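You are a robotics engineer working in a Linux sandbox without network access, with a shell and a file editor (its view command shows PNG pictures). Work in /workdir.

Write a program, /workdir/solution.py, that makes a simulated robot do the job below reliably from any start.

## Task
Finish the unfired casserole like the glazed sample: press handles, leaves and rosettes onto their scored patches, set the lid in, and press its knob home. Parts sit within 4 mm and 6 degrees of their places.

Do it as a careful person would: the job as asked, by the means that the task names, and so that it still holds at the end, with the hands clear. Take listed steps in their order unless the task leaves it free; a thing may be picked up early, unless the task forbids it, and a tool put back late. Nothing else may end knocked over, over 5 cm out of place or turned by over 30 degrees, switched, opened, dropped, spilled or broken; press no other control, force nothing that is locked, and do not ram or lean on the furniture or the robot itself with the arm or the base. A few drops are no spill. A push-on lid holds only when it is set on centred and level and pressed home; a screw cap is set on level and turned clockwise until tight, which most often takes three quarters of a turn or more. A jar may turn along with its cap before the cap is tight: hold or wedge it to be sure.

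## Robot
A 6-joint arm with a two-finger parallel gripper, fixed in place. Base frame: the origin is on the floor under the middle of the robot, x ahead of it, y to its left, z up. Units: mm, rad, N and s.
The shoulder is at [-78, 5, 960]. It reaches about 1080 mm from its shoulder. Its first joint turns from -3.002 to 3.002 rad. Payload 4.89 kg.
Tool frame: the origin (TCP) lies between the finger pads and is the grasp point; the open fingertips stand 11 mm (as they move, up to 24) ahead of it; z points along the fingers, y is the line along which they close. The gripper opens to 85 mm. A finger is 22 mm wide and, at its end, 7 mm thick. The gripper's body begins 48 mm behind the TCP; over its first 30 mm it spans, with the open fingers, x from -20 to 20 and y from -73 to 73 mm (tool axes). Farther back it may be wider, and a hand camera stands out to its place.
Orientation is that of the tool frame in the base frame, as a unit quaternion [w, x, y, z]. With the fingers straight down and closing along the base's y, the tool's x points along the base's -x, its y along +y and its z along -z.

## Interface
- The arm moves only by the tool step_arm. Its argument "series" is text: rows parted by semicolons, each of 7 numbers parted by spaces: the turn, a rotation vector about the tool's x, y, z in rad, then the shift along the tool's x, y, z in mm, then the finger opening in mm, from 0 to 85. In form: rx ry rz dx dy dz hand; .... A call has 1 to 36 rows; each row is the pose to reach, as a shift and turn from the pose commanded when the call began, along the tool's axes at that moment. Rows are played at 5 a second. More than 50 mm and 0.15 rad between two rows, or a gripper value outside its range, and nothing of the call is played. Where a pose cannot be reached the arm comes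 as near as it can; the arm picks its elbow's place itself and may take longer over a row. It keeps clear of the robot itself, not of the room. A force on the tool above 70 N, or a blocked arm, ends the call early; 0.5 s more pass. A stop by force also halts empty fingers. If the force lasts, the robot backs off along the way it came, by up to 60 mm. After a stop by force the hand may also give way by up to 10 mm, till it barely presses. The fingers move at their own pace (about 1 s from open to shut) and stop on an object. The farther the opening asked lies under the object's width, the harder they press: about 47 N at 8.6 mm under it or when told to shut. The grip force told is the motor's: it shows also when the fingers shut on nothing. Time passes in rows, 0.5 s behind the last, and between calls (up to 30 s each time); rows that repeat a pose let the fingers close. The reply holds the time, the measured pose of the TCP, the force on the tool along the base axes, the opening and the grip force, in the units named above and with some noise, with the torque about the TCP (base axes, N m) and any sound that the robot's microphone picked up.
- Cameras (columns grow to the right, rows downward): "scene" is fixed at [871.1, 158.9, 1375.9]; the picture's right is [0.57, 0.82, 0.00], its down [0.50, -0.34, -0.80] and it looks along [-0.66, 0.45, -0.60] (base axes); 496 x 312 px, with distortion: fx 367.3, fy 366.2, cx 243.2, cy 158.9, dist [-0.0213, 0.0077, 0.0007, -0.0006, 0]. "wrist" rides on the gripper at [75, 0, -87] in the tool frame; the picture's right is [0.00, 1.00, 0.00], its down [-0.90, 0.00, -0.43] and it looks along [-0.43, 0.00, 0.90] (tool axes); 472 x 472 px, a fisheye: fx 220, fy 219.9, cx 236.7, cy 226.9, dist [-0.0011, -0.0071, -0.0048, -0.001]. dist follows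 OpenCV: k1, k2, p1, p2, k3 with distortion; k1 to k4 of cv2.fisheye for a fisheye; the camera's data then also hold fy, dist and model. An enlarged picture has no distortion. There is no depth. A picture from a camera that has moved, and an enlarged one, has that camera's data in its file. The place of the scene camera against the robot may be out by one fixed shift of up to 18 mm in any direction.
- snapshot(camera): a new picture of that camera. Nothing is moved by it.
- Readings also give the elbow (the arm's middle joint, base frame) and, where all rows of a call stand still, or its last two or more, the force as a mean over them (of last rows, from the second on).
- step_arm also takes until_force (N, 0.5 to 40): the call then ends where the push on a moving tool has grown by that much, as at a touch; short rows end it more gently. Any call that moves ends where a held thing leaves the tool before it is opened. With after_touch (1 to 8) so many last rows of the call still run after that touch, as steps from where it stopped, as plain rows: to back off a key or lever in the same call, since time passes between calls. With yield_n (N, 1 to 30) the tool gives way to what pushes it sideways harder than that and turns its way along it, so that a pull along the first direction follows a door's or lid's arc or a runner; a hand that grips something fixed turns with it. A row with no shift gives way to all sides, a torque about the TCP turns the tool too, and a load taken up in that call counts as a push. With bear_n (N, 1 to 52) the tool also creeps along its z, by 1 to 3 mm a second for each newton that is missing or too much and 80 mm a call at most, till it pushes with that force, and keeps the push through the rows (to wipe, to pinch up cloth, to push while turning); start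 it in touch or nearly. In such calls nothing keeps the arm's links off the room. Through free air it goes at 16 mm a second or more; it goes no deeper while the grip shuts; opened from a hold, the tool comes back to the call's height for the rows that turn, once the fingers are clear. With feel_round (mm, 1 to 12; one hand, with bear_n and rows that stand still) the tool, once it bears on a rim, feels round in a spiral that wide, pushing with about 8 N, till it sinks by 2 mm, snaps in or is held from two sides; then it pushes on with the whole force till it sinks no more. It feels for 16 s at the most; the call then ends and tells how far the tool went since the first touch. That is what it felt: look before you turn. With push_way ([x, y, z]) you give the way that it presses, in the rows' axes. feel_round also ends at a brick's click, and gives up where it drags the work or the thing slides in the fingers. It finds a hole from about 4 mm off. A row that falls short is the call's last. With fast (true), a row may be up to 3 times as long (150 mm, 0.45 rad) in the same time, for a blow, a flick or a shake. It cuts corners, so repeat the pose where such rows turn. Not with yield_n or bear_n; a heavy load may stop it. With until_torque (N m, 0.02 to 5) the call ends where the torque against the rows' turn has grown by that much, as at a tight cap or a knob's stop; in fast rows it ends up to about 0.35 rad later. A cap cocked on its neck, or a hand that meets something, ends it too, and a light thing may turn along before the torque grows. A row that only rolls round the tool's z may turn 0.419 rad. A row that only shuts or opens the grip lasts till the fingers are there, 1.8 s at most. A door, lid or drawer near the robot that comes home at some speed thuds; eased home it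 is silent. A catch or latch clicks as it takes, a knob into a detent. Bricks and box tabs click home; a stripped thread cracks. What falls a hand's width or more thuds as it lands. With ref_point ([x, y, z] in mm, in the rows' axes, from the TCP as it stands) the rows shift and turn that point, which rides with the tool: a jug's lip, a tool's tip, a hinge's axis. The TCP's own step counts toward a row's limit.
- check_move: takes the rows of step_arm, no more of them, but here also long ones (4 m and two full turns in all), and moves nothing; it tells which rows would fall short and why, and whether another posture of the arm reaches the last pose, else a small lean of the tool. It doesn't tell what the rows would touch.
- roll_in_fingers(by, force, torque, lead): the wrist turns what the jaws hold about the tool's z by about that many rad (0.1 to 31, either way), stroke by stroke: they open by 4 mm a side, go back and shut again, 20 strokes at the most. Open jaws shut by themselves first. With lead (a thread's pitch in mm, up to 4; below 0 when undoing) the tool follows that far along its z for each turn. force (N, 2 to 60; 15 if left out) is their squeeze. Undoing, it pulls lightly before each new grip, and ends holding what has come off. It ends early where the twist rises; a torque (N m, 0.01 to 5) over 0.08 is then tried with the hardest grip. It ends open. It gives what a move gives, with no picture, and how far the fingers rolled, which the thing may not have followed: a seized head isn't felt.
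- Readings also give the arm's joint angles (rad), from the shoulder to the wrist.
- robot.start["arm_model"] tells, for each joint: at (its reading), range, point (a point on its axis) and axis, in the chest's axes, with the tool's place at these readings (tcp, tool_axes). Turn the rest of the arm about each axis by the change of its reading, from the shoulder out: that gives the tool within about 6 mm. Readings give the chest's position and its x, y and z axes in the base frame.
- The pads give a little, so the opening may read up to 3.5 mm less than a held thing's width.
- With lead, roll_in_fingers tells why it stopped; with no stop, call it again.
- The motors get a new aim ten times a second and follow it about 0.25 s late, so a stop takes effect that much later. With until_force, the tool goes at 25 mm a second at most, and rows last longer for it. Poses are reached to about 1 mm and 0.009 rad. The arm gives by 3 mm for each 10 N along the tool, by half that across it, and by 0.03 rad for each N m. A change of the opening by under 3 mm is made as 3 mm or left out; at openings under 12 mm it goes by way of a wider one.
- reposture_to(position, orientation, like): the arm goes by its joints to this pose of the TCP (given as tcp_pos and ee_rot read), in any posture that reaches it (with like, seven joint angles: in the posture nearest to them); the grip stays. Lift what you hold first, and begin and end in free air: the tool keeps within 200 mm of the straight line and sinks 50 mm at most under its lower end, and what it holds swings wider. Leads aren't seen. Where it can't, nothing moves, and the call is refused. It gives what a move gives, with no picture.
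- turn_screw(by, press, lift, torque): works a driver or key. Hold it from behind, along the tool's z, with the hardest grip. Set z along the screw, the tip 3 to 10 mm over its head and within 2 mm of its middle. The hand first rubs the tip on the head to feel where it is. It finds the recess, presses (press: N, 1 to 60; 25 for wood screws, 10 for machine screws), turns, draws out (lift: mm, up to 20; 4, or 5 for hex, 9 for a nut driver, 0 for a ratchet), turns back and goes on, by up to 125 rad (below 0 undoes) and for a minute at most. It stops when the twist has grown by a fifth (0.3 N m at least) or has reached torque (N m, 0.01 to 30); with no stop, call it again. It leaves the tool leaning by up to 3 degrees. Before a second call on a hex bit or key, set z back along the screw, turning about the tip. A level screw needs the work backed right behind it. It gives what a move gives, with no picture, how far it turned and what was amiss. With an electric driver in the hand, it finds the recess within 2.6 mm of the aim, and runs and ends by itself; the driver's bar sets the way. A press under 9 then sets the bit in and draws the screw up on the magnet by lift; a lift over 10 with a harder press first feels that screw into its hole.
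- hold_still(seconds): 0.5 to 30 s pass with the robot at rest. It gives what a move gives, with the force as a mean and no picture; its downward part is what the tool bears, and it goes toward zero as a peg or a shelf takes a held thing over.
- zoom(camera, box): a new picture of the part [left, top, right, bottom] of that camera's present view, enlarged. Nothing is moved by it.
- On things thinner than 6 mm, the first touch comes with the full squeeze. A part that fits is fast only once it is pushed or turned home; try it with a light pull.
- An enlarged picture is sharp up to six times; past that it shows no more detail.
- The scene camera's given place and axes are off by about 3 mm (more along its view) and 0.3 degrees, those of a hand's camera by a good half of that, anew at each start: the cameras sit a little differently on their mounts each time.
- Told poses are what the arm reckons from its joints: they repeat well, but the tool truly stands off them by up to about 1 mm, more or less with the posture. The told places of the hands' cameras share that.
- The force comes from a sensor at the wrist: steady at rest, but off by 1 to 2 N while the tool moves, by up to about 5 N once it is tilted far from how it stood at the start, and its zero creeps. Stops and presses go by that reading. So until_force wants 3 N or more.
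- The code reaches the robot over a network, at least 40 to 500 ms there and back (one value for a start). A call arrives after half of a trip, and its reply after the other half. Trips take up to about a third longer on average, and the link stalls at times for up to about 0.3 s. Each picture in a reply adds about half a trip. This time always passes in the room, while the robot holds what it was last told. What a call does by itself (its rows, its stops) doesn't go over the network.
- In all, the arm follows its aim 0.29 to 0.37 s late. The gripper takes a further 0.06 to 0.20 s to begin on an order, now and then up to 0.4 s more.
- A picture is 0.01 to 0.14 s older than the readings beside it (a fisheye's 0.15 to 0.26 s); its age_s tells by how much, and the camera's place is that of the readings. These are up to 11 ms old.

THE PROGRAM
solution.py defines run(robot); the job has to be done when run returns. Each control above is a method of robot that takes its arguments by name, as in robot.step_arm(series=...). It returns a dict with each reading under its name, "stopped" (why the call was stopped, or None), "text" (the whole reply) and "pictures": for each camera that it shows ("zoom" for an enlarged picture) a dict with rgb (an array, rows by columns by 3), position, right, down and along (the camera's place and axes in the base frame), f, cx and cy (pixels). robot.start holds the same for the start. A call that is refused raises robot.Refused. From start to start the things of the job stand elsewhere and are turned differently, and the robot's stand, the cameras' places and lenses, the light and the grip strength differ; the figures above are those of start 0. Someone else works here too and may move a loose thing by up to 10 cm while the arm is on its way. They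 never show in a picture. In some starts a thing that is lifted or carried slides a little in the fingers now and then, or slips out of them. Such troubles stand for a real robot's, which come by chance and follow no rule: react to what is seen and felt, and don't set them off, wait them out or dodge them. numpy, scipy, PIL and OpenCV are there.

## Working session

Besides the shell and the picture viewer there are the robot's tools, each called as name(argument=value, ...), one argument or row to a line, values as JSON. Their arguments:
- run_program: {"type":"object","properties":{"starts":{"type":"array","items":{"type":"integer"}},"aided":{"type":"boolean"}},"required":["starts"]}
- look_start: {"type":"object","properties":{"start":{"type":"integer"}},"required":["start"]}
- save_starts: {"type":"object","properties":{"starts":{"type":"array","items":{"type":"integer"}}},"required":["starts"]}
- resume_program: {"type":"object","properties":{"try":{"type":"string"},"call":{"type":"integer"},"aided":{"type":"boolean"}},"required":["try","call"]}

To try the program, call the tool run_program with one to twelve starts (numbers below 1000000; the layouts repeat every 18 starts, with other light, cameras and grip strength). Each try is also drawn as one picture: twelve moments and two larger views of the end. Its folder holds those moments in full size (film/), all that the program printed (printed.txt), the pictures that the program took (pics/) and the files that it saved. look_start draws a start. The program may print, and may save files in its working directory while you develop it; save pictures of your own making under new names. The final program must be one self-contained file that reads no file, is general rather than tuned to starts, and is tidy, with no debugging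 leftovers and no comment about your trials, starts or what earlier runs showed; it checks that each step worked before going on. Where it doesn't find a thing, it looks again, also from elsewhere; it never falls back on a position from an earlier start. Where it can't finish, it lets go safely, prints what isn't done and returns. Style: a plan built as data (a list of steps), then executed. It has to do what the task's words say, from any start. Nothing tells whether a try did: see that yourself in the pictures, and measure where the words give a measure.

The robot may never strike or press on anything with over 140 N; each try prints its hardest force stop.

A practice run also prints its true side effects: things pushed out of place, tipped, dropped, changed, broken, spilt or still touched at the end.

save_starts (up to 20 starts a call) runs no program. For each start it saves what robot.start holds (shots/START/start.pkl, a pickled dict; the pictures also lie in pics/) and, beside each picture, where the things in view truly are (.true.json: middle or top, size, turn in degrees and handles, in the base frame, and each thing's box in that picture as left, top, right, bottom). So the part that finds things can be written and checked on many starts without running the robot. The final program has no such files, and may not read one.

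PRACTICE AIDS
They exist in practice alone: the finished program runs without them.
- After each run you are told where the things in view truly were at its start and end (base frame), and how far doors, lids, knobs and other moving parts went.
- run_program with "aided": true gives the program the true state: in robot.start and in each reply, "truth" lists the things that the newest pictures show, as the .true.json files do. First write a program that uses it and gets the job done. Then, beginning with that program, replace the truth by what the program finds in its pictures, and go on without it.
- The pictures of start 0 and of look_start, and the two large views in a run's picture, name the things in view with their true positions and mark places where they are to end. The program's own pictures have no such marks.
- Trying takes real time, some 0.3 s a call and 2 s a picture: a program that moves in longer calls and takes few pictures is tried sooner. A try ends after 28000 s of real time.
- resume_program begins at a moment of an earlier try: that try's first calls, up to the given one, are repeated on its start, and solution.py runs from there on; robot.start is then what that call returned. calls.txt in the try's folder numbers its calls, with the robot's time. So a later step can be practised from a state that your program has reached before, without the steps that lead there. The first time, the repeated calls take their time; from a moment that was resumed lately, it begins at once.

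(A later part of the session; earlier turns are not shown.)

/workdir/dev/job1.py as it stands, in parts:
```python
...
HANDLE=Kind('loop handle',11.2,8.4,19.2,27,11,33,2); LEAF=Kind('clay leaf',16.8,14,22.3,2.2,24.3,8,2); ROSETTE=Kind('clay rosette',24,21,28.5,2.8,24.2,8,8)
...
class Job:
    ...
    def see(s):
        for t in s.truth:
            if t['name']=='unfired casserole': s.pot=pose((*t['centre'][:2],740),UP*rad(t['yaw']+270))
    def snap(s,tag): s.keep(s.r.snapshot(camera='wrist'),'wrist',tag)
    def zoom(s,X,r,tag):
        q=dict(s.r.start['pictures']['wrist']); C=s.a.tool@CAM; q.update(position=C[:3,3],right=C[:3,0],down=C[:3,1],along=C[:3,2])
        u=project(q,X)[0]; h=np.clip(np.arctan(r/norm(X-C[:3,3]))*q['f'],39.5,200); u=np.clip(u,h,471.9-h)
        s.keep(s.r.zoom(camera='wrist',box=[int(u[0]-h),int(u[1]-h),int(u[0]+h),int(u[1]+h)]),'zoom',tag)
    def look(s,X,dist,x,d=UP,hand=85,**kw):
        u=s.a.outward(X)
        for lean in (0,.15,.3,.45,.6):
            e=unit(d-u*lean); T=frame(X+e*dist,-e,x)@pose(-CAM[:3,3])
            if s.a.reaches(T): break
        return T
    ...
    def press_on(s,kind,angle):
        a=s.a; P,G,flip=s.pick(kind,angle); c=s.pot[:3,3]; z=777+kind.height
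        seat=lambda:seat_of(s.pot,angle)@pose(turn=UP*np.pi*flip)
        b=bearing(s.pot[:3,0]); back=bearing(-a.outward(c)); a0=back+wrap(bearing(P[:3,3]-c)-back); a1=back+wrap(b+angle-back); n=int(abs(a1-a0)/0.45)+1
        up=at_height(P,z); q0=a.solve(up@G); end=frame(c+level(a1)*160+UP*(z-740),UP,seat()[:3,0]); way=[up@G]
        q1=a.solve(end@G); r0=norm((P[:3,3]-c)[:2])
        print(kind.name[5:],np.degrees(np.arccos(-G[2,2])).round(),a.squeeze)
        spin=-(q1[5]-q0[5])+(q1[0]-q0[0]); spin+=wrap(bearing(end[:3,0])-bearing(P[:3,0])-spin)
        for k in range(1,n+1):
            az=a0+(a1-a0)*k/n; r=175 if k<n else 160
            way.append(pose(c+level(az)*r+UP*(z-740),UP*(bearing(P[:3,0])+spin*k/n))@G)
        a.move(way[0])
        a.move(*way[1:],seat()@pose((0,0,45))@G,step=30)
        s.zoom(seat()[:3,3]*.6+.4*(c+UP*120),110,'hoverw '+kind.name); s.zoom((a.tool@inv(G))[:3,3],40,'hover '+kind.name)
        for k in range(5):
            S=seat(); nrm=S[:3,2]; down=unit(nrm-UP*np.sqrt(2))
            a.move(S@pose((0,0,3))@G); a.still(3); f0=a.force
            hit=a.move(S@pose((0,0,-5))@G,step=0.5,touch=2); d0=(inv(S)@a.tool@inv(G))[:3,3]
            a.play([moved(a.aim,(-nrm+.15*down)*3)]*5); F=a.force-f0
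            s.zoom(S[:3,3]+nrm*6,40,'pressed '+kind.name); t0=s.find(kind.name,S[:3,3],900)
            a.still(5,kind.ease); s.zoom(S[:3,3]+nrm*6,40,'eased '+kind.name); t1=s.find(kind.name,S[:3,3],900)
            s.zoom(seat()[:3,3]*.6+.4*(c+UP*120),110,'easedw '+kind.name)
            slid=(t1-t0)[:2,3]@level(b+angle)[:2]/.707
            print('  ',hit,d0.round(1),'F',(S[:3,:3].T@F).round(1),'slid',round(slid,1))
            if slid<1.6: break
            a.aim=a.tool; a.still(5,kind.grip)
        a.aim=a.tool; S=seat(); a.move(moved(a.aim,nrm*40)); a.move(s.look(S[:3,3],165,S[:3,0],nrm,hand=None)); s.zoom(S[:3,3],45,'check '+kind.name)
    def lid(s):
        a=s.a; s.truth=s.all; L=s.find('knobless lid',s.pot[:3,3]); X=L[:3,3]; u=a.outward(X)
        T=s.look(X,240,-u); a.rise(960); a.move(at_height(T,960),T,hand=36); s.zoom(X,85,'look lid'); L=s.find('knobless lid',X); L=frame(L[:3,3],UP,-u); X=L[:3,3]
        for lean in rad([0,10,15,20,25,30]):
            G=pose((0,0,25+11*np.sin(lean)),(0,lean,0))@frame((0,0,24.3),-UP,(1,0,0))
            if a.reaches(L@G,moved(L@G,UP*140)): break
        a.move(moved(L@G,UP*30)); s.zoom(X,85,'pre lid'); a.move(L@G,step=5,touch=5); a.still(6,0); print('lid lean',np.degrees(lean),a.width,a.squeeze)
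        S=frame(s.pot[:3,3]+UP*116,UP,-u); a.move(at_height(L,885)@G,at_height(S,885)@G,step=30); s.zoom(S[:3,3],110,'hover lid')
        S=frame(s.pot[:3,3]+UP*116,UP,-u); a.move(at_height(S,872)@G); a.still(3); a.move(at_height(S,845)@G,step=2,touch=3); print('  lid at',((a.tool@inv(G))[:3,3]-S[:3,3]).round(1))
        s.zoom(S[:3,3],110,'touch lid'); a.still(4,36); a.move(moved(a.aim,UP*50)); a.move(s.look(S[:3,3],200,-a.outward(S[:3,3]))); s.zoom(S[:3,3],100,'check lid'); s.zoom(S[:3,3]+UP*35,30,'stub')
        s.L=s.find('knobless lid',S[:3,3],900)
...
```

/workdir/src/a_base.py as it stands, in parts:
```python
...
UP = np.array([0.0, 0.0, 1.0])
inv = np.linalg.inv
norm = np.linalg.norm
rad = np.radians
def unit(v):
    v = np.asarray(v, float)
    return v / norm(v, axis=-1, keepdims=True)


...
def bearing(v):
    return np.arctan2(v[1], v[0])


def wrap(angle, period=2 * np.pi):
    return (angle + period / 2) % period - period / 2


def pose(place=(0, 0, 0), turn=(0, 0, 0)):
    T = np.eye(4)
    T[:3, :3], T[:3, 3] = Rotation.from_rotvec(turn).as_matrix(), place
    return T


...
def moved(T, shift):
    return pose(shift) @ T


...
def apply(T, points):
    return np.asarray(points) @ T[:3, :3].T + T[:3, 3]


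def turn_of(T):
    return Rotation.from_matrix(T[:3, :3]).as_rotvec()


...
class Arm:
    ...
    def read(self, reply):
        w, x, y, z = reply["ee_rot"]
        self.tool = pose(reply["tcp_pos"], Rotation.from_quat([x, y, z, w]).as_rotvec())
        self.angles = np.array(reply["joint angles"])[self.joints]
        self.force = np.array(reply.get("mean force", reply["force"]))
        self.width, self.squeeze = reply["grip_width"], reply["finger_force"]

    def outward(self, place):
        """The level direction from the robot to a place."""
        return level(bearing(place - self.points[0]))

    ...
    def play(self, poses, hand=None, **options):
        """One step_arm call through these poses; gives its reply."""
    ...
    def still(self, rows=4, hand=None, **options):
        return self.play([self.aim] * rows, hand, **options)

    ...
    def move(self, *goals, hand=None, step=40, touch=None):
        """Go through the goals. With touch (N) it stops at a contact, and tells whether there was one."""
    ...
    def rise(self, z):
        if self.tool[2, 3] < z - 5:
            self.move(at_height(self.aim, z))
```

run_program(
  starts=[0,5,10,14,16],
  aided=true,
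)

```text
start 0: the program ran to its end; ended at 397 s after 232 calls; force stops 0; side effects: none; picture: runs/040_start0/film.png
truly, at the start (base frame, mm): loop handle middle [552.0, 565.0, 780.0], turned 46.0 degrees; loop handle middle [609.0, 509.0, 780.0], turned 46.0 degrees; clay leaf middle [496.0, 508.0, 769.0], turned -44.0 degrees; clay leaf middle [553.0, 452.0, 769.0], turned -44.0 degrees; clay rosette middle [440.0, 451.0, 769.0], turned -44.0 degrees; clay rosette middle [497.0, 395.0, 769.0], turned -44.0 degrees; knobless lid middle [312.0, 963.0, 757.0], turned -47.0 degrees; clay knob middle [166.0, 647.0, 754.0], turned -64.0 degrees
truly, at the end (base frame, mm): loop handle middle [454.0, 607.0, 843.0], turned 46.0 degrees; loop handle middle [328.0, 781.0, 749.0], turned 42.0 degrees; clay leaf middle [400.0, 588.0, 836.0], turned 10.0 degrees; clay leaf middle [294.0, 689.0, 836.0], turned 82.0 degrees; clay rosette middle [345.0, 595.0, 836.0], turned -61.0 degrees; clay rosette middle [304.0, 634.0, 836.0], turned 27.0 degrees; knobless lid middle [384.0, 676.0, 873.0], turned -47.0 degrees; clay knob middle [384.0, 676.0, 893.0], turned -80.0 degrees; unfired casserole middle [384.0, 677.0, 803.0], turned -44.0 degrees; yellow witness cone middle [84.0, 890.0, 774.0], turned -45.0 degrees; pink witness cone middle [58.0, 864.0, 774.0], turned -45.0 degrees; glazed sample middle [527.0, 986.0, 929.0], turned -45.0 degrees; dark cone rack middle [57.0, 863.0, 748.0], turned 45.0 degrees; white witness cone middle [33.0, 839.0, 774.0], turned -45.0 degrees; little red pot middle [158.0, 1030.0, 769.0], turned -45.0 degrees; sample plinth middle [527.0, 986.0, 795.0], turned -45.0 degrees
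truly, parts that move: brown carton left top flap turns from 90 (shut) to 0 (open) degrees: 0 at the start, 0 to 0 on the way, 0 at the end; brown carton left wall turns from 90 (shut) to 0 (open) degrees: 2 at the start, 2 to 2 on the way, 2 at the end; brown carton front top flap turns from 90 (shut) to 0 (open) degrees: 0 at the start, 0 to 0 on the way, 0 at the end; brown carton left bottom flap turns from 90 (shut) to 0 (open) degrees: 0 at the start, 0 to 0 on the way, 0 at the end; brown carton front bottom flap turns from 90 (shut) to 0 (open) degrees: 0 at the start, 0 to 0 on the way, 0 at the end
handle 0.0 21.2
   True [ 0.1 -0.1  0.2] F [ 3.7 -0.   6.8] slid 0.0
handle 10.0 23.5
   True [-0.8 -0.2 -0.2] F [ 0.3 -2.   5.9] slid 4.0
   True [-0.3 -0.1 -0.6] F [-0.3 -2.1  4.8] slid 4.0
   True [-0.8 -0.1 -1.2] F [ 1.2 -1.8  5.6] slid 2.0
   True [-0.2  0.6 -1.4] F [-0.8 -0.5  5.3] slid 2.0
   True [-0.5  0.5 -1.8] F [ 0.4 -0.8  5.9] slid 3.0
leaf 0.0 17.2
   True [ 0.1 -0.5 -0.4] F [1.6 0.7 6.3] slid 0.0
leaf 0.0 17.7
   True [-0.2  0.2 -0.1] F [ 1.4 -1.6  6.7] slid 0.0
rosette 0.0 17.0
   True [-0.2 -0.1  0.7] F [-0.6  0.6  6.2] slid 0.0
rosette 0.0 16.4
   True [-0.2  0.  -0.1] F [ 1.  -0.8  7.2] slid 0.0
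lid lean 25.0 15.6 46.5
  lid at [0.8 0.1 0.2]
knob 37.2 46.8
  knob at [0.1 0.5 1.6]
4 5 9 13 17 22 heard: snap   pull [ 0.2  0.2 -3.4]

start 5: the program ran to its end; ended at 422 s after 214 calls; force stops 0; side effects: none; picture: runs/040_start5/film.png
truly, at the start (base frame, mm): loop handle middle [559.0, 577.0, 780.0], turned 45.0 degrees; loop handle middle [615.0, 521.0, 780.0], turned 45.0 degrees; clay leaf middle [502.0, 521.0, 769.0], turned -45.0 degrees; clay leaf middle [558.0, 464.0, 769.0], turned -45.0 degrees; clay rosette middle [445.0, 465.0, 769.0], turned -45.0 degrees; clay rosette middle [502.0, 408.0, 769.0], turned -45.0 degrees; knobless lid middle [204.0, 827.0, 757.0], turned -85.0 degrees; clay knob middle [282.0, 475.0, 754.0], turned -115.0 degrees; red tape gun middle [668.0, 306.0, 769.0], turned 55.0 degrees; brown carton left bottom flap middle [755.0, 69.0, 748.0], turned to 0.0 degrees (shut 90.0, open 0.0); brown carton front bottom flap middle [770.0, 49.0, 742.0], turned to 0.0 degrees (shut 90.0, open 0.0); brown carton left wall middle [810.0, 124.0, 748.0], turned to 2.0 degrees (shut 90.0, open 0.0)
truly, at the end (base frame, mm): loop handle middle [417.0, 573.0, 844.0], turned 45.0 degrees; loop handle middle [279.0, 711.0, 844.0], turned 45.0 degrees; clay leaf middle [362.0, 553.0, 836.0], turned 9.0 degrees; clay leaf middle [259.0, 655.0, 837.0], turned 81.0 degrees; clay rosette middle [306.0, 562.0, 836.0], turned -135.0 degrees; clay rosette middle [268.0, 600.0, 836.0], turned 27.0 degrees; knobless lid middle [349.0, 640.0, 873.0], turned -85.0 degrees; clay knob middle [349.0, 640.0, 893.0], turned -114.0 degrees; unfired casserole middle [348.0, 642.0, 803.0], turned -45.0 degrees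; yellow witness cone middle [48.0, 854.0, 774.0], turned -45.0 degrees; pink witness cone middle [23.0, 829.0, 774.0], turned -45.0 degrees; glazed sample middle [491.0, 951.0, 929.0], turned -45.0 degrees; dark cone rack middle [21.0, 827.0, 748.0], turned 45.0 degrees; white witness cone middle [-3.0, 803.0, 774.0], turned -45.0 degrees; little red pot middle [122.0, 995.0, 769.0], turned -45.0 degrees; sample plinth middle [491.0, 951.0, 795.0], turned -45.0 degrees
truly, parts that move: brown carton left bottom flap turns from 90 (shut) to 0 (open) degrees: 0 at the start, 0 to 0 on the way, 0 at the end; brown carton front bottom flap turns from 90 (shut) to 0 (open) degrees: 0 at the start, 0 to 0 on the way, 0 at the end; brown carton left wall turns from 90 (shut) to 0 (open) degrees: 2 at the start, 2 to 2 on the way, 2 at the end; brown carton left top flap turns from 90 (shut) to 0 (open) degrees: 0 at the start, 0 to 0 on the way, 0 at the end; brown carton front top flap turns from 90 (shut) to 0 (open) degrees: 0 at the start, 0 to 0 on the way, 0 at the end
handle 0.0 26.7
   True [-0.2 -0.2  0.3] F [ 0.7 -0.9  5.5] slid 3.0
   True [ 0.1  0.6 -0.3] F [0.8 1.9 3.6] slid 4.0
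   True [-0.4 -0.8 -1.6] F [1.  1.6 3.7] slid 0.0
handle 0.0 26.7
   False [-0.6  0.4 -5.4] F [-0.5 -1.   5.4] slid 1.0
leaf 0.0 18.5
   True [ 0.2 -0.3  0.4] F [1.2 1.1 7. ] slid 0.2
leaf 0.0 18.4
   True [ 0.6 -0.2  4.4] F [ 1.6 -0.8  5.6] slid 0.0
rosette 0.0 19.1
   True [0.  0.1 0.9] F [-0.1  1.6  7.6] slid 0.0
rosette 0.0 18.9
   True [ 0.1 -0.   1.1] F [ 0.8 -0.7  6.9] slid 0.0
lid lean 0.0 15.6 50.9
  lid at [0.7 0.3 0.5]
knob 37.6 49.7
  knob at [0.2 0.3 0.5]
5 7 10 15 19 23 31 heard: snap   pull [ 0.1  0.3 -2.6]

start 10: the program ran to its end; ended at 410 s after 221 calls; force stops 0; side effects: none; picture: runs/040_start10/film.png
truly, at the start (base frame, mm): loop handle middle [555.0, 568.0, 780.0], turned 41.0 degrees; loop handle middle [607.0, 508.0, 780.0], turned 41.0 degrees; clay leaf middle [494.0, 516.0, 769.0], turned -49.0 degrees; clay leaf middle [546.0, 455.0, 769.0], turned -49.0 degrees; clay rosette middle [434.0, 464.0, 769.0], turned -49.0 degrees; clay rosette middle [486.0, 403.0, 769.0], turned -49.0 degrees; knobless lid middle [301.0, 934.0, 757.0], turned 103.0 degrees; clay knob middle [143.0, 748.0, 754.0], turned -154.0 degrees; white witness cone middle [33.0, 839.0, 774.0], turned -45.0 degrees
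truly, at the end (base frame, mm): loop handle middle [454.0, 605.0, 843.0], turned 45.0 degrees; loop handle middle [314.0, 744.0, 843.0], turned 45.0 degrees; clay leaf middle [399.0, 586.0, 836.0], turned 6.0 degrees; clay leaf middle [295.0, 689.0, 836.0], turned 81.0 degrees; clay rosette middle [343.0, 594.0, 836.0], turned -117.0 degrees; clay rosette middle [304.0, 634.0, 836.0], turned 28.0 degrees; knobless lid middle [384.0, 675.0, 873.0], turned 103.0 degrees; clay knob middle [384.0, 675.0, 893.0], turned -173.0 degrees; unfired casserole middle [385.0, 675.0, 803.0], turned -45.0 degrees; yellow witness cone middle [84.0, 890.0, 774.0], turned -45.0 degrees; glazed sample middle [527.0, 986.0, 929.0], turned -45.0 degrees; pink witness cone middle [58.0, 864.0, 774.0], turned -45.0 degrees; dark cone rack middle [57.0, 863.0, 748.0], turned 45.0 degrees; white witness cone middle [33.0, 839.0, 774.0], turned -45.0 degrees; little red pot middle [158.0, 1030.0, 769.0], turned -45.0 degrees; sample plinth middle [527.0, 986.0, 795.0], turned -45.0 degrees
truly, parts that move: brown carton left top flap turns from 90 (shut) to 0 (open) degrees: 0 at the start, 0 to 0 on the way, 0 at the end; brown carton left wall turns from 90 (shut) to 0 (open) degrees: 2 at the start, 2 to 2 on the way, 2 at the end; brown carton front top flap turns from 90 (shut) to 0 (open) degrees: 0 at the start, 0 to 0 on the way, 0 at the end; brown carton left bottom flap turns from 90 (shut) to 0 (open) degrees: 0 at the start, 0 to 0 on the way, 0 at the end; brown carton front bottom flap turns from 90 (shut) to 0 (open) degrees: 0 at the start, 0 to 0 on the way, 0 at the end
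handle 0.0 17.2
   True [-0.4 -0.  -0.2] F [0.5 0.6 5.5] slid 0.0
handle 10.0 19.0
   True [ 0.8 -0.4  0.3] F [-0.2 -1.7  6.1] slid 0.0
leaf 0.0 17.4
   True [0.  0.2 0.3] F [0.2 0.8 7. ] slid 2.8
   True [-0.3 -0.4 -0.1] F [ 0.3 -0.1  8.3] slid 2.8
   True [-0.1 -0.  -0.1] F [ 0.4 -0.4  9. ] slid 0.0
leaf 0.0 17.6
   True [ 0.2 -0.1 -0. ] F [ 1.  -0.4  6.1] slid 0.0
rosette 0.0 18.2
   True [-0.6 -0.2 -0.1] F [-0.1  1.   7.1] slid 0.0
rosette 0.0 17.5
   True [-0.2  1.2  0.1] F [ 0.5 -0.6  6.7] slid 2.5
   True [ 0.5 -0.9  0.9] F [-0.1  0.9  3.9] slid 0.0
lid lean 20.0 15.9 36.4
  lid at [-0.1 -0.3 -0.6]
knob 37.2 36.2
  knob at [0.1 0.3 1.4]
4 6 9 12 16 20 26 heard: snap   pull [-0.   0.4 -2.5]

start 14: the program ran to its end; ended at 382 s after 226 calls; force stops 0; side effects: none; picture: runs/040_start14/film.png
truly, at the start (base frame, mm): loop handle middle [507.0, 522.0, 780.0], turned 43.0 degrees; loop handle middle [561.0, 464.0, 780.0], turned 43.0 degrees; clay leaf middle [448.0, 467.0, 769.0], turned -47.0 degrees; clay leaf middle [503.0, 409.0, 769.0], turned -47.0 degrees; clay rosette middle [390.0, 412.0, 769.0], turned -47.0 degrees; clay rosette middle [445.0, 354.0, 769.0], turned -47.0 degrees; knobless lid middle [233.0, 861.0, 757.0], turned -110.0 degrees; clay knob middle [56.0, 659.0, 754.0], turned -39.0 degrees; unfired casserole middle [315.0, 605.0, 803.0], turned -45.0 degrees; white witness cone middle [-38.0, 768.0, 774.0], turned -45.0 degrees; pink witness cone middle [-13.0, 794.0, 774.0], turned -45.0 degrees; slate slab middle [476.0, 438.0, 752.0], turned -47.0 degrees; dark cone rack middle [-14.0, 792.0, 748.0], turned 45.0 degrees; yellow witness cone middle [13.0, 819.0, 774.0], turned -45.0 degrees
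truly, at the end (base frame, mm): loop handle middle [382.0, 537.0, 843.0], turned 45.0 degrees; loop handle middle [244.0, 676.0, 843.0], turned 45.0 degrees; clay leaf middle [327.0, 517.0, 835.0], turned 9.0 degrees; clay leaf middle [223.0, 621.0, 836.0], turned 81.0 degrees; clay rosette middle [271.0, 527.0, 836.0], turned -117.0 degrees; clay rosette middle [233.0, 565.0, 836.0], turned 27.0 degrees; knobless lid middle [313.0, 607.0, 873.0], turned -110.0 degrees; clay knob middle [313.0, 607.0, 893.0], turned -61.0 degrees; unfired casserole middle [313.0, 607.0, 803.0], turned -45.0 degrees; yellow witness cone middle [13.0, 819.0, 774.0], turned -45.0 degrees; glazed sample middle [456.0, 916.0, 929.0], turned -45.0 degrees; pink witness cone middle [-13.0, 794.0, 774.0], turned -45.0 degrees; dark cone rack middle [-14.0, 792.0, 748.0], turned 45.0 degrees; white witness cone middle [-38.0, 768.0, 774.0], turned -45.0 degrees; little red pot middle [87.0, 960.0, 769.0], turned -45.0 degrees; sample plinth middle [456.0, 916.0, 795.0], turned -45.0 degrees
truly, parts that move: brown carton left top flap turns from 90 (shut) to 0 (open) degrees: 0 at the start, 0 to 0 on the way, 0 at the end; brown carton left wall turns from 90 (shut) to 0 (open) degrees: 2 at the start, 2 to 2 on the way, 2 at the end; brown carton front top flap turns from 90 (shut) to 0 (open) degrees: 0 at the start, 0 to 0 on the way, 0 at the end; brown carton left bottom flap turns from 90 (shut) to 0 (open) degrees: 0 at the start, 0 to 0 on the way, 0 at the end
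handle 0.0 20.6
   True [ 0.2  0.1 -0.1] F [ 2.3 -0.4  6.5] slid 0.0
handle 0.0 19.9
   True [ 0.4 -0.4  1.4] F [ 1.4 -0.4  7.5] slid 5.0
   True [-0.2 -0.6  0.7] F [ 0.5 -0.5  2.9] slid 1.0
leaf 0.0 16.8
   True [-0.3  0.2  0.7] F [0.7 1.  7.7] slid 0.0
leaf 0.0 22.1
   True [ 0.6 -0.4  0. ] F [ 3.  -1.   6.9] slid 0.0
rosette 0.0 21.3
   True [ 0.2 -0.3  0.5] F [-0.4  0.2  6.8] slid 0.0
rosette 0.0 21.2
   True [0.4 0.6 0.1] F [ 1.4 -0.2  8.5] slid 3.2
   True [-0.1 -0.1  0. ] F [ 0.9 -0.1  9.4] slid 3.2
   True [ 0.5 -0.7  0.2] F [ 0.  -0.4  4.4] slid 0.0
lid lean 0.0 15.5 43.6
  lid at [-0.5  0.1  0.5]
knob 37.6 44.3
  knob at [ 0.3 -0.1  1.8]
3 6 9 12 16 21 25 34 heard: snap   pull [-0.1  0.7 -2.9]

start 16: the program ran to its end; ended at 407 s after 236 calls; force stops 0; side effects: none; picture: runs/040_start16/film.png
truly, at the start (base frame, mm): loop handle middle [410.0, 578.0, 780.0], turned 45.0 degrees; loop handle middle [467.0, 521.0, 780.0], turned 45.0 degrees; clay leaf middle [354.0, 521.0, 769.0], turned -45.0 degrees; clay leaf middle [410.0, 465.0, 769.0], turned -45.0 degrees; clay rosette middle [297.0, 465.0, 769.0], turned -45.0 degrees; clay rosette middle [353.0, 408.0, 769.0], turned -45.0 degrees; knobless lid middle [76.0, 831.0, 757.0], turned -4.0 degrees; clay knob middle [58.0, 649.0, 754.0], turned -123.0 degrees; slate slab middle [382.0, 493.0, 752.0], turned -45.0 degrees; red tape gun middle [562.0, 342.0, 769.0], turned 55.0 degrees; unfired casserole middle [244.0, 675.0, 803.0], turned -45.0 degrees
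truly, at the end (base frame, mm): loop handle middle [312.0, 606.0, 844.0], turned 46.0 degrees; loop handle middle [171.0, 743.0, 843.0], turned 46.0 degrees; clay leaf middle [259.0, 587.0, 836.0], turned 10.0 degrees; clay leaf middle [153.0, 690.0, 836.0], turned 82.0 degrees; clay rosette middle [203.0, 594.0, 836.0], turned -116.0 degrees; clay rosette middle [162.0, 634.0, 836.0], turned 27.0 degrees; knobless lid middle [241.0, 677.0, 873.0], turned -5.0 degrees; clay knob middle [241.0, 677.0, 893.0], turned -138.0 degrees; unfired casserole middle [243.0, 676.0, 803.0], turned -44.0 degrees; yellow witness cone middle [-58.0, 890.0, 774.0], turned -45.0 degrees; pink witness cone middle [-83.0, 864.0, 774.0], turned -45.0 degrees; glazed sample middle [385.0, 986.0, 929.0], turned -45.0 degrees; white witness cone middle [-109.0, 839.0, 774.0], turned -45.0 degrees; dark cone rack middle [-85.0, 863.0, 748.0], turned 45.0 degrees; little red pot middle [16.0, 1030.0, 769.0], turned -45.0 degrees; sample plinth middle [385.0, 986.0, 795.0], turned -45.0 degrees
truly, parts that move: brown carton left top flap turns from 90 (shut) to 0 (open) degrees: 0 at the start, 0 to 0 on the way, 0 at the end; brown carton left wall turns from 90 (shut) to 0 (open) degrees: 2 at the start, 2 to 2 on the way, 2 at the end; brown carton left bottom flap turns from 90 (shut) to 0 (open) degrees: 0 at the start, 0 to 0 on the way, 0 at the end; brown carton front top flap turns from 90 (shut) to 0 (open) degrees: 0 at the start, 0 to 0 on the way, 0 at the end
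moved late
handle 0.0 26.9
   True [ 0.6 -0.2  0.4] F [ 2.8 -0.5  5.6] slid 0.0
handle 10.0 25.6
   True [-0.  -0.5 -0.9] F [-1.  -2.1  6.5] slid 4.0
   True [-0.3  0.5 -0.9] F [-0.1 -2.1  4.9] slid 4.0
   True [-0.7  0.2 -1.9] F [-1.3 -2.   5.9] slid 3.0
   True [-0.6 -0.2 -2.7] F [-0.6 -2.7  5.9] slid 2.0
   True [-0.5  0.5 -2.2] F [-0.1 -2.2  4.9] slid -2.0
leaf 0.0 16.8
   True [-0.3  0.2  3.1] F [1.2 1.  7.2] slid 0.0
leaf 0.0 17.7
   True [-0.4  0.   0.1] F [-0.3 -1.1  6.2] slid 0.0
rosette 0.0 16.6
   True [-0.1 -0.1  1.1] F [0.  0.2 7.4] slid 0.0
rosette 0.0 18.8
   True [ 0.4 -0.4 -0.1] F [ 1.3 -0.9  6.7] slid 0.0
lid lean 0.0 16.0 51.1
  lid at [-0.1 -0.3  0.2]
knob 37.3 51.1
  knob at [ 0. -0.  2.]
4 6 10 13 17 25 heard: snap   pull [-0.4 -0.3 -2.9]
```

```bash
cd /workdir; python3 - <<'E'
s=open('dev/job1.py').read()
i=s.index("        s.zoom(seat()[:3,3]*.6+.4*(c+UP*120),110,'hoverw"); j=s.index("    def lid(s):")
s=s[:i]+"        s.trials(kind,angle,G,seat,N)\n"+s[j:s.index("    def lid(s):")]
open('dev/job_x.py','w').write(s)
E
cat > dev/x1.py <<'E'
    def where(s,kind,S):
        s.truth=s.r.snapshot(camera='wrist')['truth']; s.see()
        c=[t for t in s.truth if t['name']==kind.name and norm(t['centre']-S[:3,3])<45]
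        if not c: return None
        t=c[0]; S=s.seat(); d=apply(inv(S),t['centre']); yaw=np.arctan(np.tan(wrap(rad(t['yaw'])-bearing(S[:3,0]),2*np.pi/kind.folds))/.707) if kind.folds==2 else 0
        return np.r_[d,yaw,t['tilt']]
    def trials(s,kind,angle,G,seat,n):
        a=s.a; s.seat=seat; rng=np.random.default_rng(int(abs(s.r.start['tcp_pos'][0])*100)+len(s.res)+SEED); G0=G; grip=kind.grip; off=np.eye(4)
        for k in range(n):
            T={key:v[rng.integers(len(v))] for key,v in FACT.items()}
            S=seat(); nrm=S[:3,2]; down=unit(nrm-UP*np.sqrt(2)); sg=np.sign(S[:3,1]@down)
            Sx=S@pose(turn=(rad(T['rx'])*sg,rad(T['ry']),0))@off
            a.move(Sx@pose((0,0,8 if k==0 else 3))@G); o=a.still(3); f0=a.force; t0=np.array(o['wrist_torque'])
            hit=a.move(Sx@pose((0,0,-8))@G,step=0.5,touch=2); d0=(inv(S)@a.tool@inv(G))[:3,3]
            out=s.press(kind,T,nrm,down); o=out
            F=np.array(o.get('mean force',o['force']))-f0; tq=np.array(o['wrist_torque'])-t0; B=np.array([S[:3,0],down,nrm]); ff=o['finger_force']
            d1=(inv(S)@a.tool@inv(G))[:3,3]
            w=s.where(kind,S)
            if w is None: print('gone'); return
            hand=apply(inv(seat()),(a.tool@inv(G))[:3,3]); slid=(w[1]-hand[1])*sg
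            s.res.append(dict(T,kind=kind.name,angle=np.degrees(angle),k=k,hit=hit,d0=d0,d1=d1,F=B@F,tq=B@tq,ff=ff,w=w,slid=slid,sg=sg,grip=grip,lean=np.degrees(np.arccos(-G[2,2]))))
            grip=kind.grip+GR[rng.integers(len(GR))]
            if k==n-1: break
            a.aim=a.tool; a.move(seat()@pose((w[0]*(abs(w[0])>1),hand[1],0))@G); a.still(5,grip)
            off=pose(turn=(0,0,-w[3])) if abs(w[3])>0.05 and kind is LEAF else np.eye(4)
            if kind is LEAF and abs(w[3])>0.05: pass
            if a.width<kind.width-4: print('lost'); return
            a.move(a.aim@pose((0,0,-3))); s.truth=s.r.snapshot(camera='wrist')['truth'] if k%3==2 else s.truth; s.see()
        a.aim=a.tool; a.move(moved(a.aim,nrm*40))
    def press(s,kind,T,nrm,down):
        a=s.a; P=moved(a.aim,unit(-nrm+T['ratio']*down)*T['D']); m=T['mode']
        if m=='quick':
            steps=inv(a.aim)@P; row=lambda h:" ".join(f"{v:.4f}" for v in (*turn_of(steps),*steps[:3,3],h))
            o=s.r.step_arm(series=';'.join([row(a.hand)]*(1+T['dwell']//3)+[row(kind.ease)]*5)); a.read(o); a.aim=P; a.hand=kind.ease; return o
        o=a.play([P]*(2+T['dwell']))
        if m=='plain': a.still(5,kind.ease)
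        elif m=='two': a.still(5,kind.width+1); a.still(4,kind.ease)
        elif m=='advance': a.play([moved(P,-nrm*1)]+[moved(P,-nrm*2)]*4,kind.ease)
        elif m=='wide': a.still(5,kind.ease+(4 if kind is HANDLE else 1.5))
        elif m=='unload': a.play([moved(a.tool,nrm*0.3)]*3); a.still(5,kind.ease)
        return o
N=30; SEED=0; GR=[0,0,-3]
FACT=dict(ratio=[0,.15,.4,.8],D=[1.5,2.5,4,6],dwell=[0,3,9],mode=['plain','plain','quick','two','advance','unload'],rx=[-2,0,0,2],ry=[-1.5,0,0,1.5])
def run(robot):
    j=Job(robot); j.res=[]; j.see(); j.all=robot.start['truth']; a=j.a
    try:
        X=np.array([300,600,740.]); a.rise(1050); a.move(j.look(X,480,-a.outward(X))); j.snap('o'); j.all=j.truth+j.all
        for kind,ang in ((HANDLE,-90),(HANDLE,90),(LEAF,54),(ROSETTE,-18)):
            try: j.press_on(kind,rad(ang))
            except Trouble as e: print(e); a.aim=a.tool; a.move(moved(a.aim,UP*60))
    finally: pickle.dump(j.res,open('res.pkl','wb'))
E
cat src/a_base.py dev/job_x.py dev/x1.py > solution.py; python3 -c "import ast;ast.parse(open('solution.py').read())"
```

```text
(no output)
```

run_program(
  starts=[0,14,3,8],
  aided=true,
)

```text
start 0: the program ran to its end; ended at 1401 s after 921 calls; force stops 4, the hardest at 70 N; side effects: none; picture: runs/041_start0/film.png
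truly, at the start (base frame, mm): loop handle middle [552.0, 565.0, 780.0], turned 46.0 degrees; loop handle middle [609.0, 509.0, 780.0], turned 46.0 degrees; clay leaf middle [496.0, 508.0, 769.0], turned -44.0 degrees; clay leaf middle [553.0, 452.0, 769.0], turned -44.0 degrees; clay rosette middle [440.0, 451.0, 769.0], turned -44.0 degrees; clay rosette middle [497.0, 395.0, 769.0], turned -44.0 degrees; knobless lid middle [312.0, 963.0, 757.0], turned -47.0 degrees; clay knob middle [166.0, 647.0, 754.0], turned -64.0 degrees
truly, at the end (base frame, mm): loop handle middle [281.0, 709.0, 749.0], turned 106.0 degrees; loop handle middle [514.0, 590.0, 766.0], turned 126.0 degrees; clay leaf middle [468.0, 560.0, 744.0], turned -135.0 degrees; clay leaf middle [553.0, 452.0, 769.0], turned -44.0 degrees; clay rosette middle [321.0, 669.0, 834.0], turned 15.0 degrees; clay rosette middle [497.0, 395.0, 769.0], turned -44.0 degrees; knobless lid middle [312.0, 963.0, 757.0], turned -47.0 degrees; clay knob middle [166.0, 647.0, 754.0], turned -64.0 degrees; unfired casserole middle [401.0, 716.0, 803.0], turned -41.0 degrees; slate slab middle [525.0, 480.0, 752.0], turned -44.0 degrees; pink witness cone middle [58.0, 864.0, 774.0], turned -45.0 degrees; yellow witness cone middle [84.0, 890.0, 774.0], turned -45.0 degrees; dark cone rack middle [57.0, 863.0, 748.0], turned 45.0 degrees; glazed sample middle [527.0, 986.0, 929.0], turned -45.0 degrees; little red pot middle [158.0, 1030.0, 769.0], turned -45.0 degrees; sample plinth middle [527.0, 986.0, 795.0], turned -45.0 degrees
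truly, parts that move: brown carton left top flap turns from 90 (shut) to 0 (open) degrees: 0 at the start, 0 to 0 on the way, 0 at the end; brown carton left wall turns from 90 (shut) to 0 (open) degrees: 2 at the start, 2 to 2 on the way, 2 at the end; brown carton left bottom flap turns from 90 (shut) to 0 (open) degrees: 0 at the start, 0 to 0 on the way, 0 at the end
handle 10.0 21.2
handle 0.0 23.6
lost
leaf 0.0 16.6
rosette 0.0 15.9

start 14: the program crashed; ended at 540 s after 320 calls; force stops 0; side effects: cas handle0 is still touched; picture: runs/041_start14/film.png
truly, at the start (base frame, mm): loop handle middle [507.0, 522.0, 780.0], turned 43.0 degrees; loop handle middle [561.0, 464.0, 780.0], turned 43.0 degrees; clay leaf middle [448.0, 467.0, 769.0], turned -47.0 degrees; clay leaf middle [503.0, 409.0, 769.0], turned -47.0 degrees; clay rosette middle [390.0, 412.0, 769.0], turned -47.0 degrees; clay rosette middle [445.0, 354.0, 769.0], turned -47.0 degrees; knobless lid middle [233.0, 861.0, 757.0], turned -110.0 degrees; clay knob middle [56.0, 659.0, 754.0], turned -39.0 degrees; unfired casserole middle [315.0, 605.0, 803.0], turned -45.0 degrees; white witness cone middle [-38.0, 768.0, 774.0], turned -45.0 degrees; pink witness cone middle [-13.0, 794.0, 774.0], turned -45.0 degrees; slate slab middle [476.0, 438.0, 752.0], turned -47.0 degrees; dark cone rack middle [-14.0, 792.0, 748.0], turned 45.0 degrees; yellow witness cone middle [13.0, 819.0, 774.0], turned -45.0 degrees
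truly, at the end (base frame, mm): loop handle middle [555.0, 473.0, 780.0], turned 43.0 degrees; loop handle middle [565.0, 459.0, 780.0], turned 43.0 degrees; clay leaf middle [448.0, 467.0, 769.0], turned -47.0 degrees; clay leaf middle [503.0, 409.0, 769.0], turned -47.0 degrees; clay rosette middle [390.0, 412.0, 769.0], turned -47.0 degrees; clay rosette middle [445.0, 354.0, 769.0], turned -47.0 degrees; knobless lid middle [233.0, 861.0, 757.0], turned -110.0 degrees; clay knob middle [56.0, 659.0, 754.0], turned -39.0 degrees; slate slab middle [476.0, 438.0, 752.0], turned -47.0 degrees; red tape gun middle [633.0, 271.0, 769.0], turned 55.0 degrees; unfired casserole middle [320.0, 600.0, 803.0], turned -44.0 degrees; brown carton left top flap middle [829.0, 143.0, 748.0], turned to 0.0 degrees (shut 90.0, open 0.0); brown carton front top flap middle [849.0, 128.0, 742.0], turned to 0.0 degrees (shut 90.0, open 0.0)
truly, parts that move: brown carton left wall turns from 90 (shut) to 0 (open) degrees: 2 at the start, 2 to 2 on the way, 2 at the end; brown carton left top flap turns from 90 (shut) to 0 (open) degrees: 0 at the start, 0 to 0 on the way, 0 at the end; brown carton front top flap turns from 90 (shut) to 0 (open) degrees: 0 at the start, 0 to 0 on the way, 0 at the end
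handle 0.0 20.4
missed 23.1 43.9
bump
bump
bump
Traceback (most recent call last):
  File "solution.py", line 328, in run
    try: j.press_on(kind,rad(ang))
         ~~~~~~~~~~^^^^^^^^^^^^^^^
  File "solution.py", line 267, in press_on
    a=s.a; P,G,flip=s.pick(kind,angle); c=s.pot[:3,3]; z=777+kind.height
           ^^^^^^^^
TypeError: cannot unpack non-iterable NoneType object

start 3: the program ran to its end; ended at 1706 s after 900 calls; force stops 0; side effects: none; picture: runs/041_start3/film.png
truly, at the start (base frame, mm): loop handle middle [491.0, 531.0, 780.0], turned 47.0 degrees; loop handle middle [549.0, 476.0, 780.0], turned 47.0 degrees; clay leaf middle [436.0, 473.0, 769.0], turned -43.0 degrees; clay leaf middle [494.0, 418.0, 769.0], turned -43.0 degrees; clay rosette middle [381.0, 414.0, 769.0], turned -43.0 degrees; clay rosette middle [439.0, 360.0, 769.0], turned -43.0 degrees; knobless lid middle [178.0, 781.0, 757.0], turned 127.0 degrees; clay knob middle [242.0, 463.0, 754.0], turned 2.0 degrees; slate slab middle [465.0, 445.0, 752.0], turned -43.0 degrees; red tape gun middle [633.0, 271.0, 769.0], turned 55.0 degrees; unfired casserole middle [315.0, 605.0, 803.0], turned -45.0 degrees
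truly, at the end (base frame, mm): loop handle middle [210.0, 706.0, 747.0], turned 60.0 degrees; loop handle middle [452.0, 506.0, 780.0], turned -157.0 degrees; clay leaf middle [344.0, 570.0, 836.0], turned 8.0 degrees; clay leaf middle [494.0, 418.0, 769.0], turned -43.0 degrees; clay rosette middle [250.0, 621.0, 836.0], turned 10.0 degrees; clay rosette middle [439.0, 360.0, 769.0], turned -43.0 degrees; knobless lid middle [178.0, 781.0, 757.0], turned 127.0 degrees; clay knob middle [242.0, 463.0, 754.0], turned 2.0 degrees; unfired casserole middle [332.0, 660.0, 803.0], turned -47.0 degrees; yellow witness cone middle [13.0, 819.0, 774.0], turned -45.0 degrees; pink witness cone middle [-13.0, 794.0, 774.0], turned -45.0 degrees; slate slab middle [465.0, 445.0, 752.0], turned -43.0 degrees; white witness cone middle [-38.0, 768.0, 774.0], turned -45.0 degrees; dark cone rack middle [-14.0, 792.0, 748.0], turned 45.0 degrees; glazed sample middle [456.0, 916.0, 929.0], turned -45.0 degrees; sample plinth middle [456.0, 916.0, 795.0], turned -45.0 degrees
truly, parts that move: brown carton left top flap turns from 90 (shut) to 0 (open) degrees: 0 at the start, 0 to 0 on the way, 0 at the end
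handle 0.0 18.6
gone
handle 0.0 17.7
leaf 0.0 17.6
rosette 0.0 16.9

start 8: the program ran to its end; ended at 1295 s after 795 calls; force stops 0; side effects: none; picture: runs/041_start8/film.png
truly, at the start (base frame, mm): loop handle middle [489.0, 575.0, 780.0], turned 44.0 degrees; loop handle middle [545.0, 518.0, 780.0], turned 44.0 degrees; clay leaf middle [432.0, 519.0, 769.0], turned -46.0 degrees; clay leaf middle [488.0, 462.0, 769.0], turned -46.0 degrees; clay rosette middle [375.0, 463.0, 769.0], turned -46.0 degrees; clay rosette middle [431.0, 406.0, 769.0], turned -46.0 degrees; knobless lid middle [152.0, 845.0, 757.0], turned -50.0 degrees; clay knob middle [105.0, 686.0, 754.0], turned -137.0 degrees; slate slab middle [460.0, 491.0, 752.0], turned -46.0 degrees; unfired casserole middle [315.0, 675.0, 803.0], turned -45.0 degrees
truly, at the end (base frame, mm): loop handle middle [203.0, 763.0, 755.0], turned 102.0 degrees; loop handle middle [449.0, 657.0, 749.0], turned 71.0 degrees; clay leaf middle [355.0, 631.0, 835.0], turned 4.0 degrees; clay leaf middle [488.0, 462.0, 769.0], turned -46.0 degrees; clay rosette middle [266.0, 687.0, 836.0], turned 39.0 degrees; knobless lid middle [152.0, 845.0, 757.0], turned -50.0 degrees; clay knob middle [105.0, 686.0, 754.0], turned -137.0 degrees; unfired casserole middle [349.0, 721.0, 803.0], turned -49.0 degrees; slate slab middle [460.0, 491.0, 752.0], turned -46.0 degrees; yellow witness cone middle [13.0, 890.0, 774.0], turned -45.0 degrees; pink witness cone middle [-13.0, 864.0, 774.0], turned -45.0 degrees; white witness cone middle [-38.0, 839.0, 774.0], turned -45.0 degrees; dark cone rack middle [-14.0, 863.0, 748.0], turned 45.0 degrees; glazed sample middle [456.0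, 986.0, 929.0], turned -45.0 degrees; sample plinth middle [456.0, 986.0, 795.0], turned -45.0 degrees; little red pot middle [87.0, 1030.0, 769.0], turned -45.0 degrees
truly, parts that move: brown carton left top flap turns from 90 (shut) to 0 (open) degrees: 0 at the start, 0 to 0 on the way, 0 at the end; brown carton left wall turns from 90 (shut) to 0 (open) degrees: 2 at the start, 2 to 2 on the way, 2 at the end
handle 10.0 17.6
gone
handle 0.0 18.1
gone
leaf 0.0 16.4
rosette 0.0 17.7
```

```bash
cd /workdir; cat > tmp/an.py <<'E'
import pickle,glob,sys,numpy as np
R=[]
for f in sorted(glob.glob(sys.argv[1]+'/res.pkl')):
    for r in pickle.load(open(f,'rb')): r['run']=f.split('/')[1][4:]; R.append(r)
for r in R:
    lim=2.2 if 'handle' in r['kind'] else 1.5
    r['ok']=r['slid']<lim and abs(r['w'][4]-46)<3.5
print(len(R))
for kind in ('handle','leaf','rosette'):
    K=[r for r in R if kind in r['kind']]
    if not K: continue
    print(kind,len(K),np.mean([r['ok'] for r in K]).round(2),np.histogram([r['slid'] for r in K],np.arange(-2,7,.5))[0])
    for key in sys.argv[2].split(','):
        print('  ',key,'  '.join(f"{v}: {sum(r['ok'] for r in K if r[key]==v)}/{sum(r[key]==v for r in K)}" for v in sorted(set(r[key] for r in K))))
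    for name,fn in (('Fn',lambda r:r['F'][2]),('Fds',lambda r:r['F'][1]),('|Fx|',lambda r:abs(r['F'][0])),('ff',lambda r:r['ff']),('d0',lambda r:r['d0'][2])):
        Q=sorted([r for r in K if r['mode']!='quick'],key=fn); print('  ',name,'  '.join(f"{np.mean([fn(r) for r in c]):.1f}: {np.mean([r['ok'] for r in c]):.2f}" for c in np.array_split(Q,5)))
E
python3 tmp/an.py 'runs/041_*' run,angle,ratio,D,dwell,mode,rx,ry,grip
```

```text
295
handle 115 0.35 [ 2  2  4 10 14  3  3  1  1  0  3  4  9  3  3  0  0]
   run start0: 24/34  start14: 1/30  start3: 2/32  start8: 13/19
   angle -90.0: 24/68  90.0: 16/47
   ratio 0: 8/21  0.15: 14/39  0.4: 10/30  0.8: 8/25
   D 1.5: 12/27  2.5: 13/29  4: 4/20  6: 11/39
   dwell 0: 11/37  3: 13/38  9: 16/40
   mode advance: 8/25  plain: 13/37  quick: 9/21  two: 8/21  unload: 2/11
   rx -2: 7/24  0: 26/70  2: 7/21
   ry -1.5: 7/20  0: 22/61  1.5: 11/34
   grip 5.4: 12/34  8.4: 28/81
   Fn 0.1: 0.00  1.1: 0.11  2.6: 0.37  4.3: 0.68  8.2: 0.50
   Fds -3.1: 0.47  -0.7: 0.42  -0.2: 0.16  0.2: 0.32  1.7: 0.28
   |Fx| 0.1: 0.32  0.3: 0.00  0.6: 0.11  1.0: 0.63  2.3: 0.61
   ff 18.2: 0.47  21.8: 0.47  23.7: 0.42  24.9: 0.16  30.4: 0.11
   d0 -8.1: 0.00  -7.5: 0.00  -2.7: 0.37  -0.0: 0.63  0.8: 0.67
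leaf 90 0.52 [ 5  1  5 14 11  8  0  2 11 23  7  0  0  0  0  0  0]
   run start0: 16/30  start3: 17/30  start8: 14/30
   angle 54.0: 47/90
   ratio 0: 9/22  0.15: 10/21  0.4: 13/23  0.8: 15/24
   D 1.5: 13/25  2.5: 9/18  4: 11/23  6: 14/24
   dwell 0: 17/26  3: 21/35  9: 9/29
   mode advance: 4/9  plain: 15/34  quick: 15/20  two: 9/17  unload: 4/10
   rx -2: 17/27  0: 25/36  2: 5/27
   ry -1.5: 16/27  0: 25/48  1.5: 6/15
   grip 11: 12/27  14: 35/63
   Fn 2.2: 0.36  4.1: 0.29  6.0: 0.50  8.1: 0.43  11.8: 0.71
   Fds -2.7: 0.71  -0.8: 0.29  -0.2: 0.36  0.3: 0.57  1.3: 0.36
   |Fx| 0.1: 0.43  0.4: 0.36  0.8: 0.43  1.3: 0.50  2.0: 0.57
   ff 16.8: 0.43  17.4: 0.57  17.9: 0.43  21.0: 0.43  25.2: 0.43
   d0 -2.5: 0.07  -1.5: 0.36  -0.7: 0.43  -0.1: 0.71  0.6: 0.71
rosette 90 0.68 [ 6 15 12 12  3  2  0  6 18  5  0  0  0  0  0  0  0]
   run start0: 21/30  start3: 19/30  start8: 21/30
   angle -18.0: 61/90
   ratio 0: 18/26  0.15: 16/23  0.4: 11/16  0.8: 16/25
   D 1.5: 15/26  2.5: 14/24  4: 20/25  6: 12/15
   dwell 0: 20/30  3: 23/35  9: 18/25
   mode advance: 16/24  plain: 16/23  quick: 8/12  two: 14/17  unload: 7/14
   rx -2: 20/22  0: 30/42  2: 11/26
   ry -1.5: 13/20  0: 35/51  1.5: 13/19
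   grip 18: 21/30  21: 40/60
   Fn 2.9: 0.38  4.6: 0.75  6.2: 0.56  8.4: 0.80  10.9: 0.93
   Fds -3.0: 0.88  -0.6: 0.44  0.1: 0.62  0.8: 0.73  1.5: 0.73
   |Fx| 0.1: 0.56  0.4: 0.44  0.7: 0.81  1.0: 0.73  1.6: 0.87
   ff 16.6: 0.62  17.2: 0.75  17.9: 0.62  18.8: 0.73  21.1: 0.67
   d0 -2.6: 0.38  -1.3: 0.62  -0.3: 0.81  0.4: 0.87  1.1: 0.73
```

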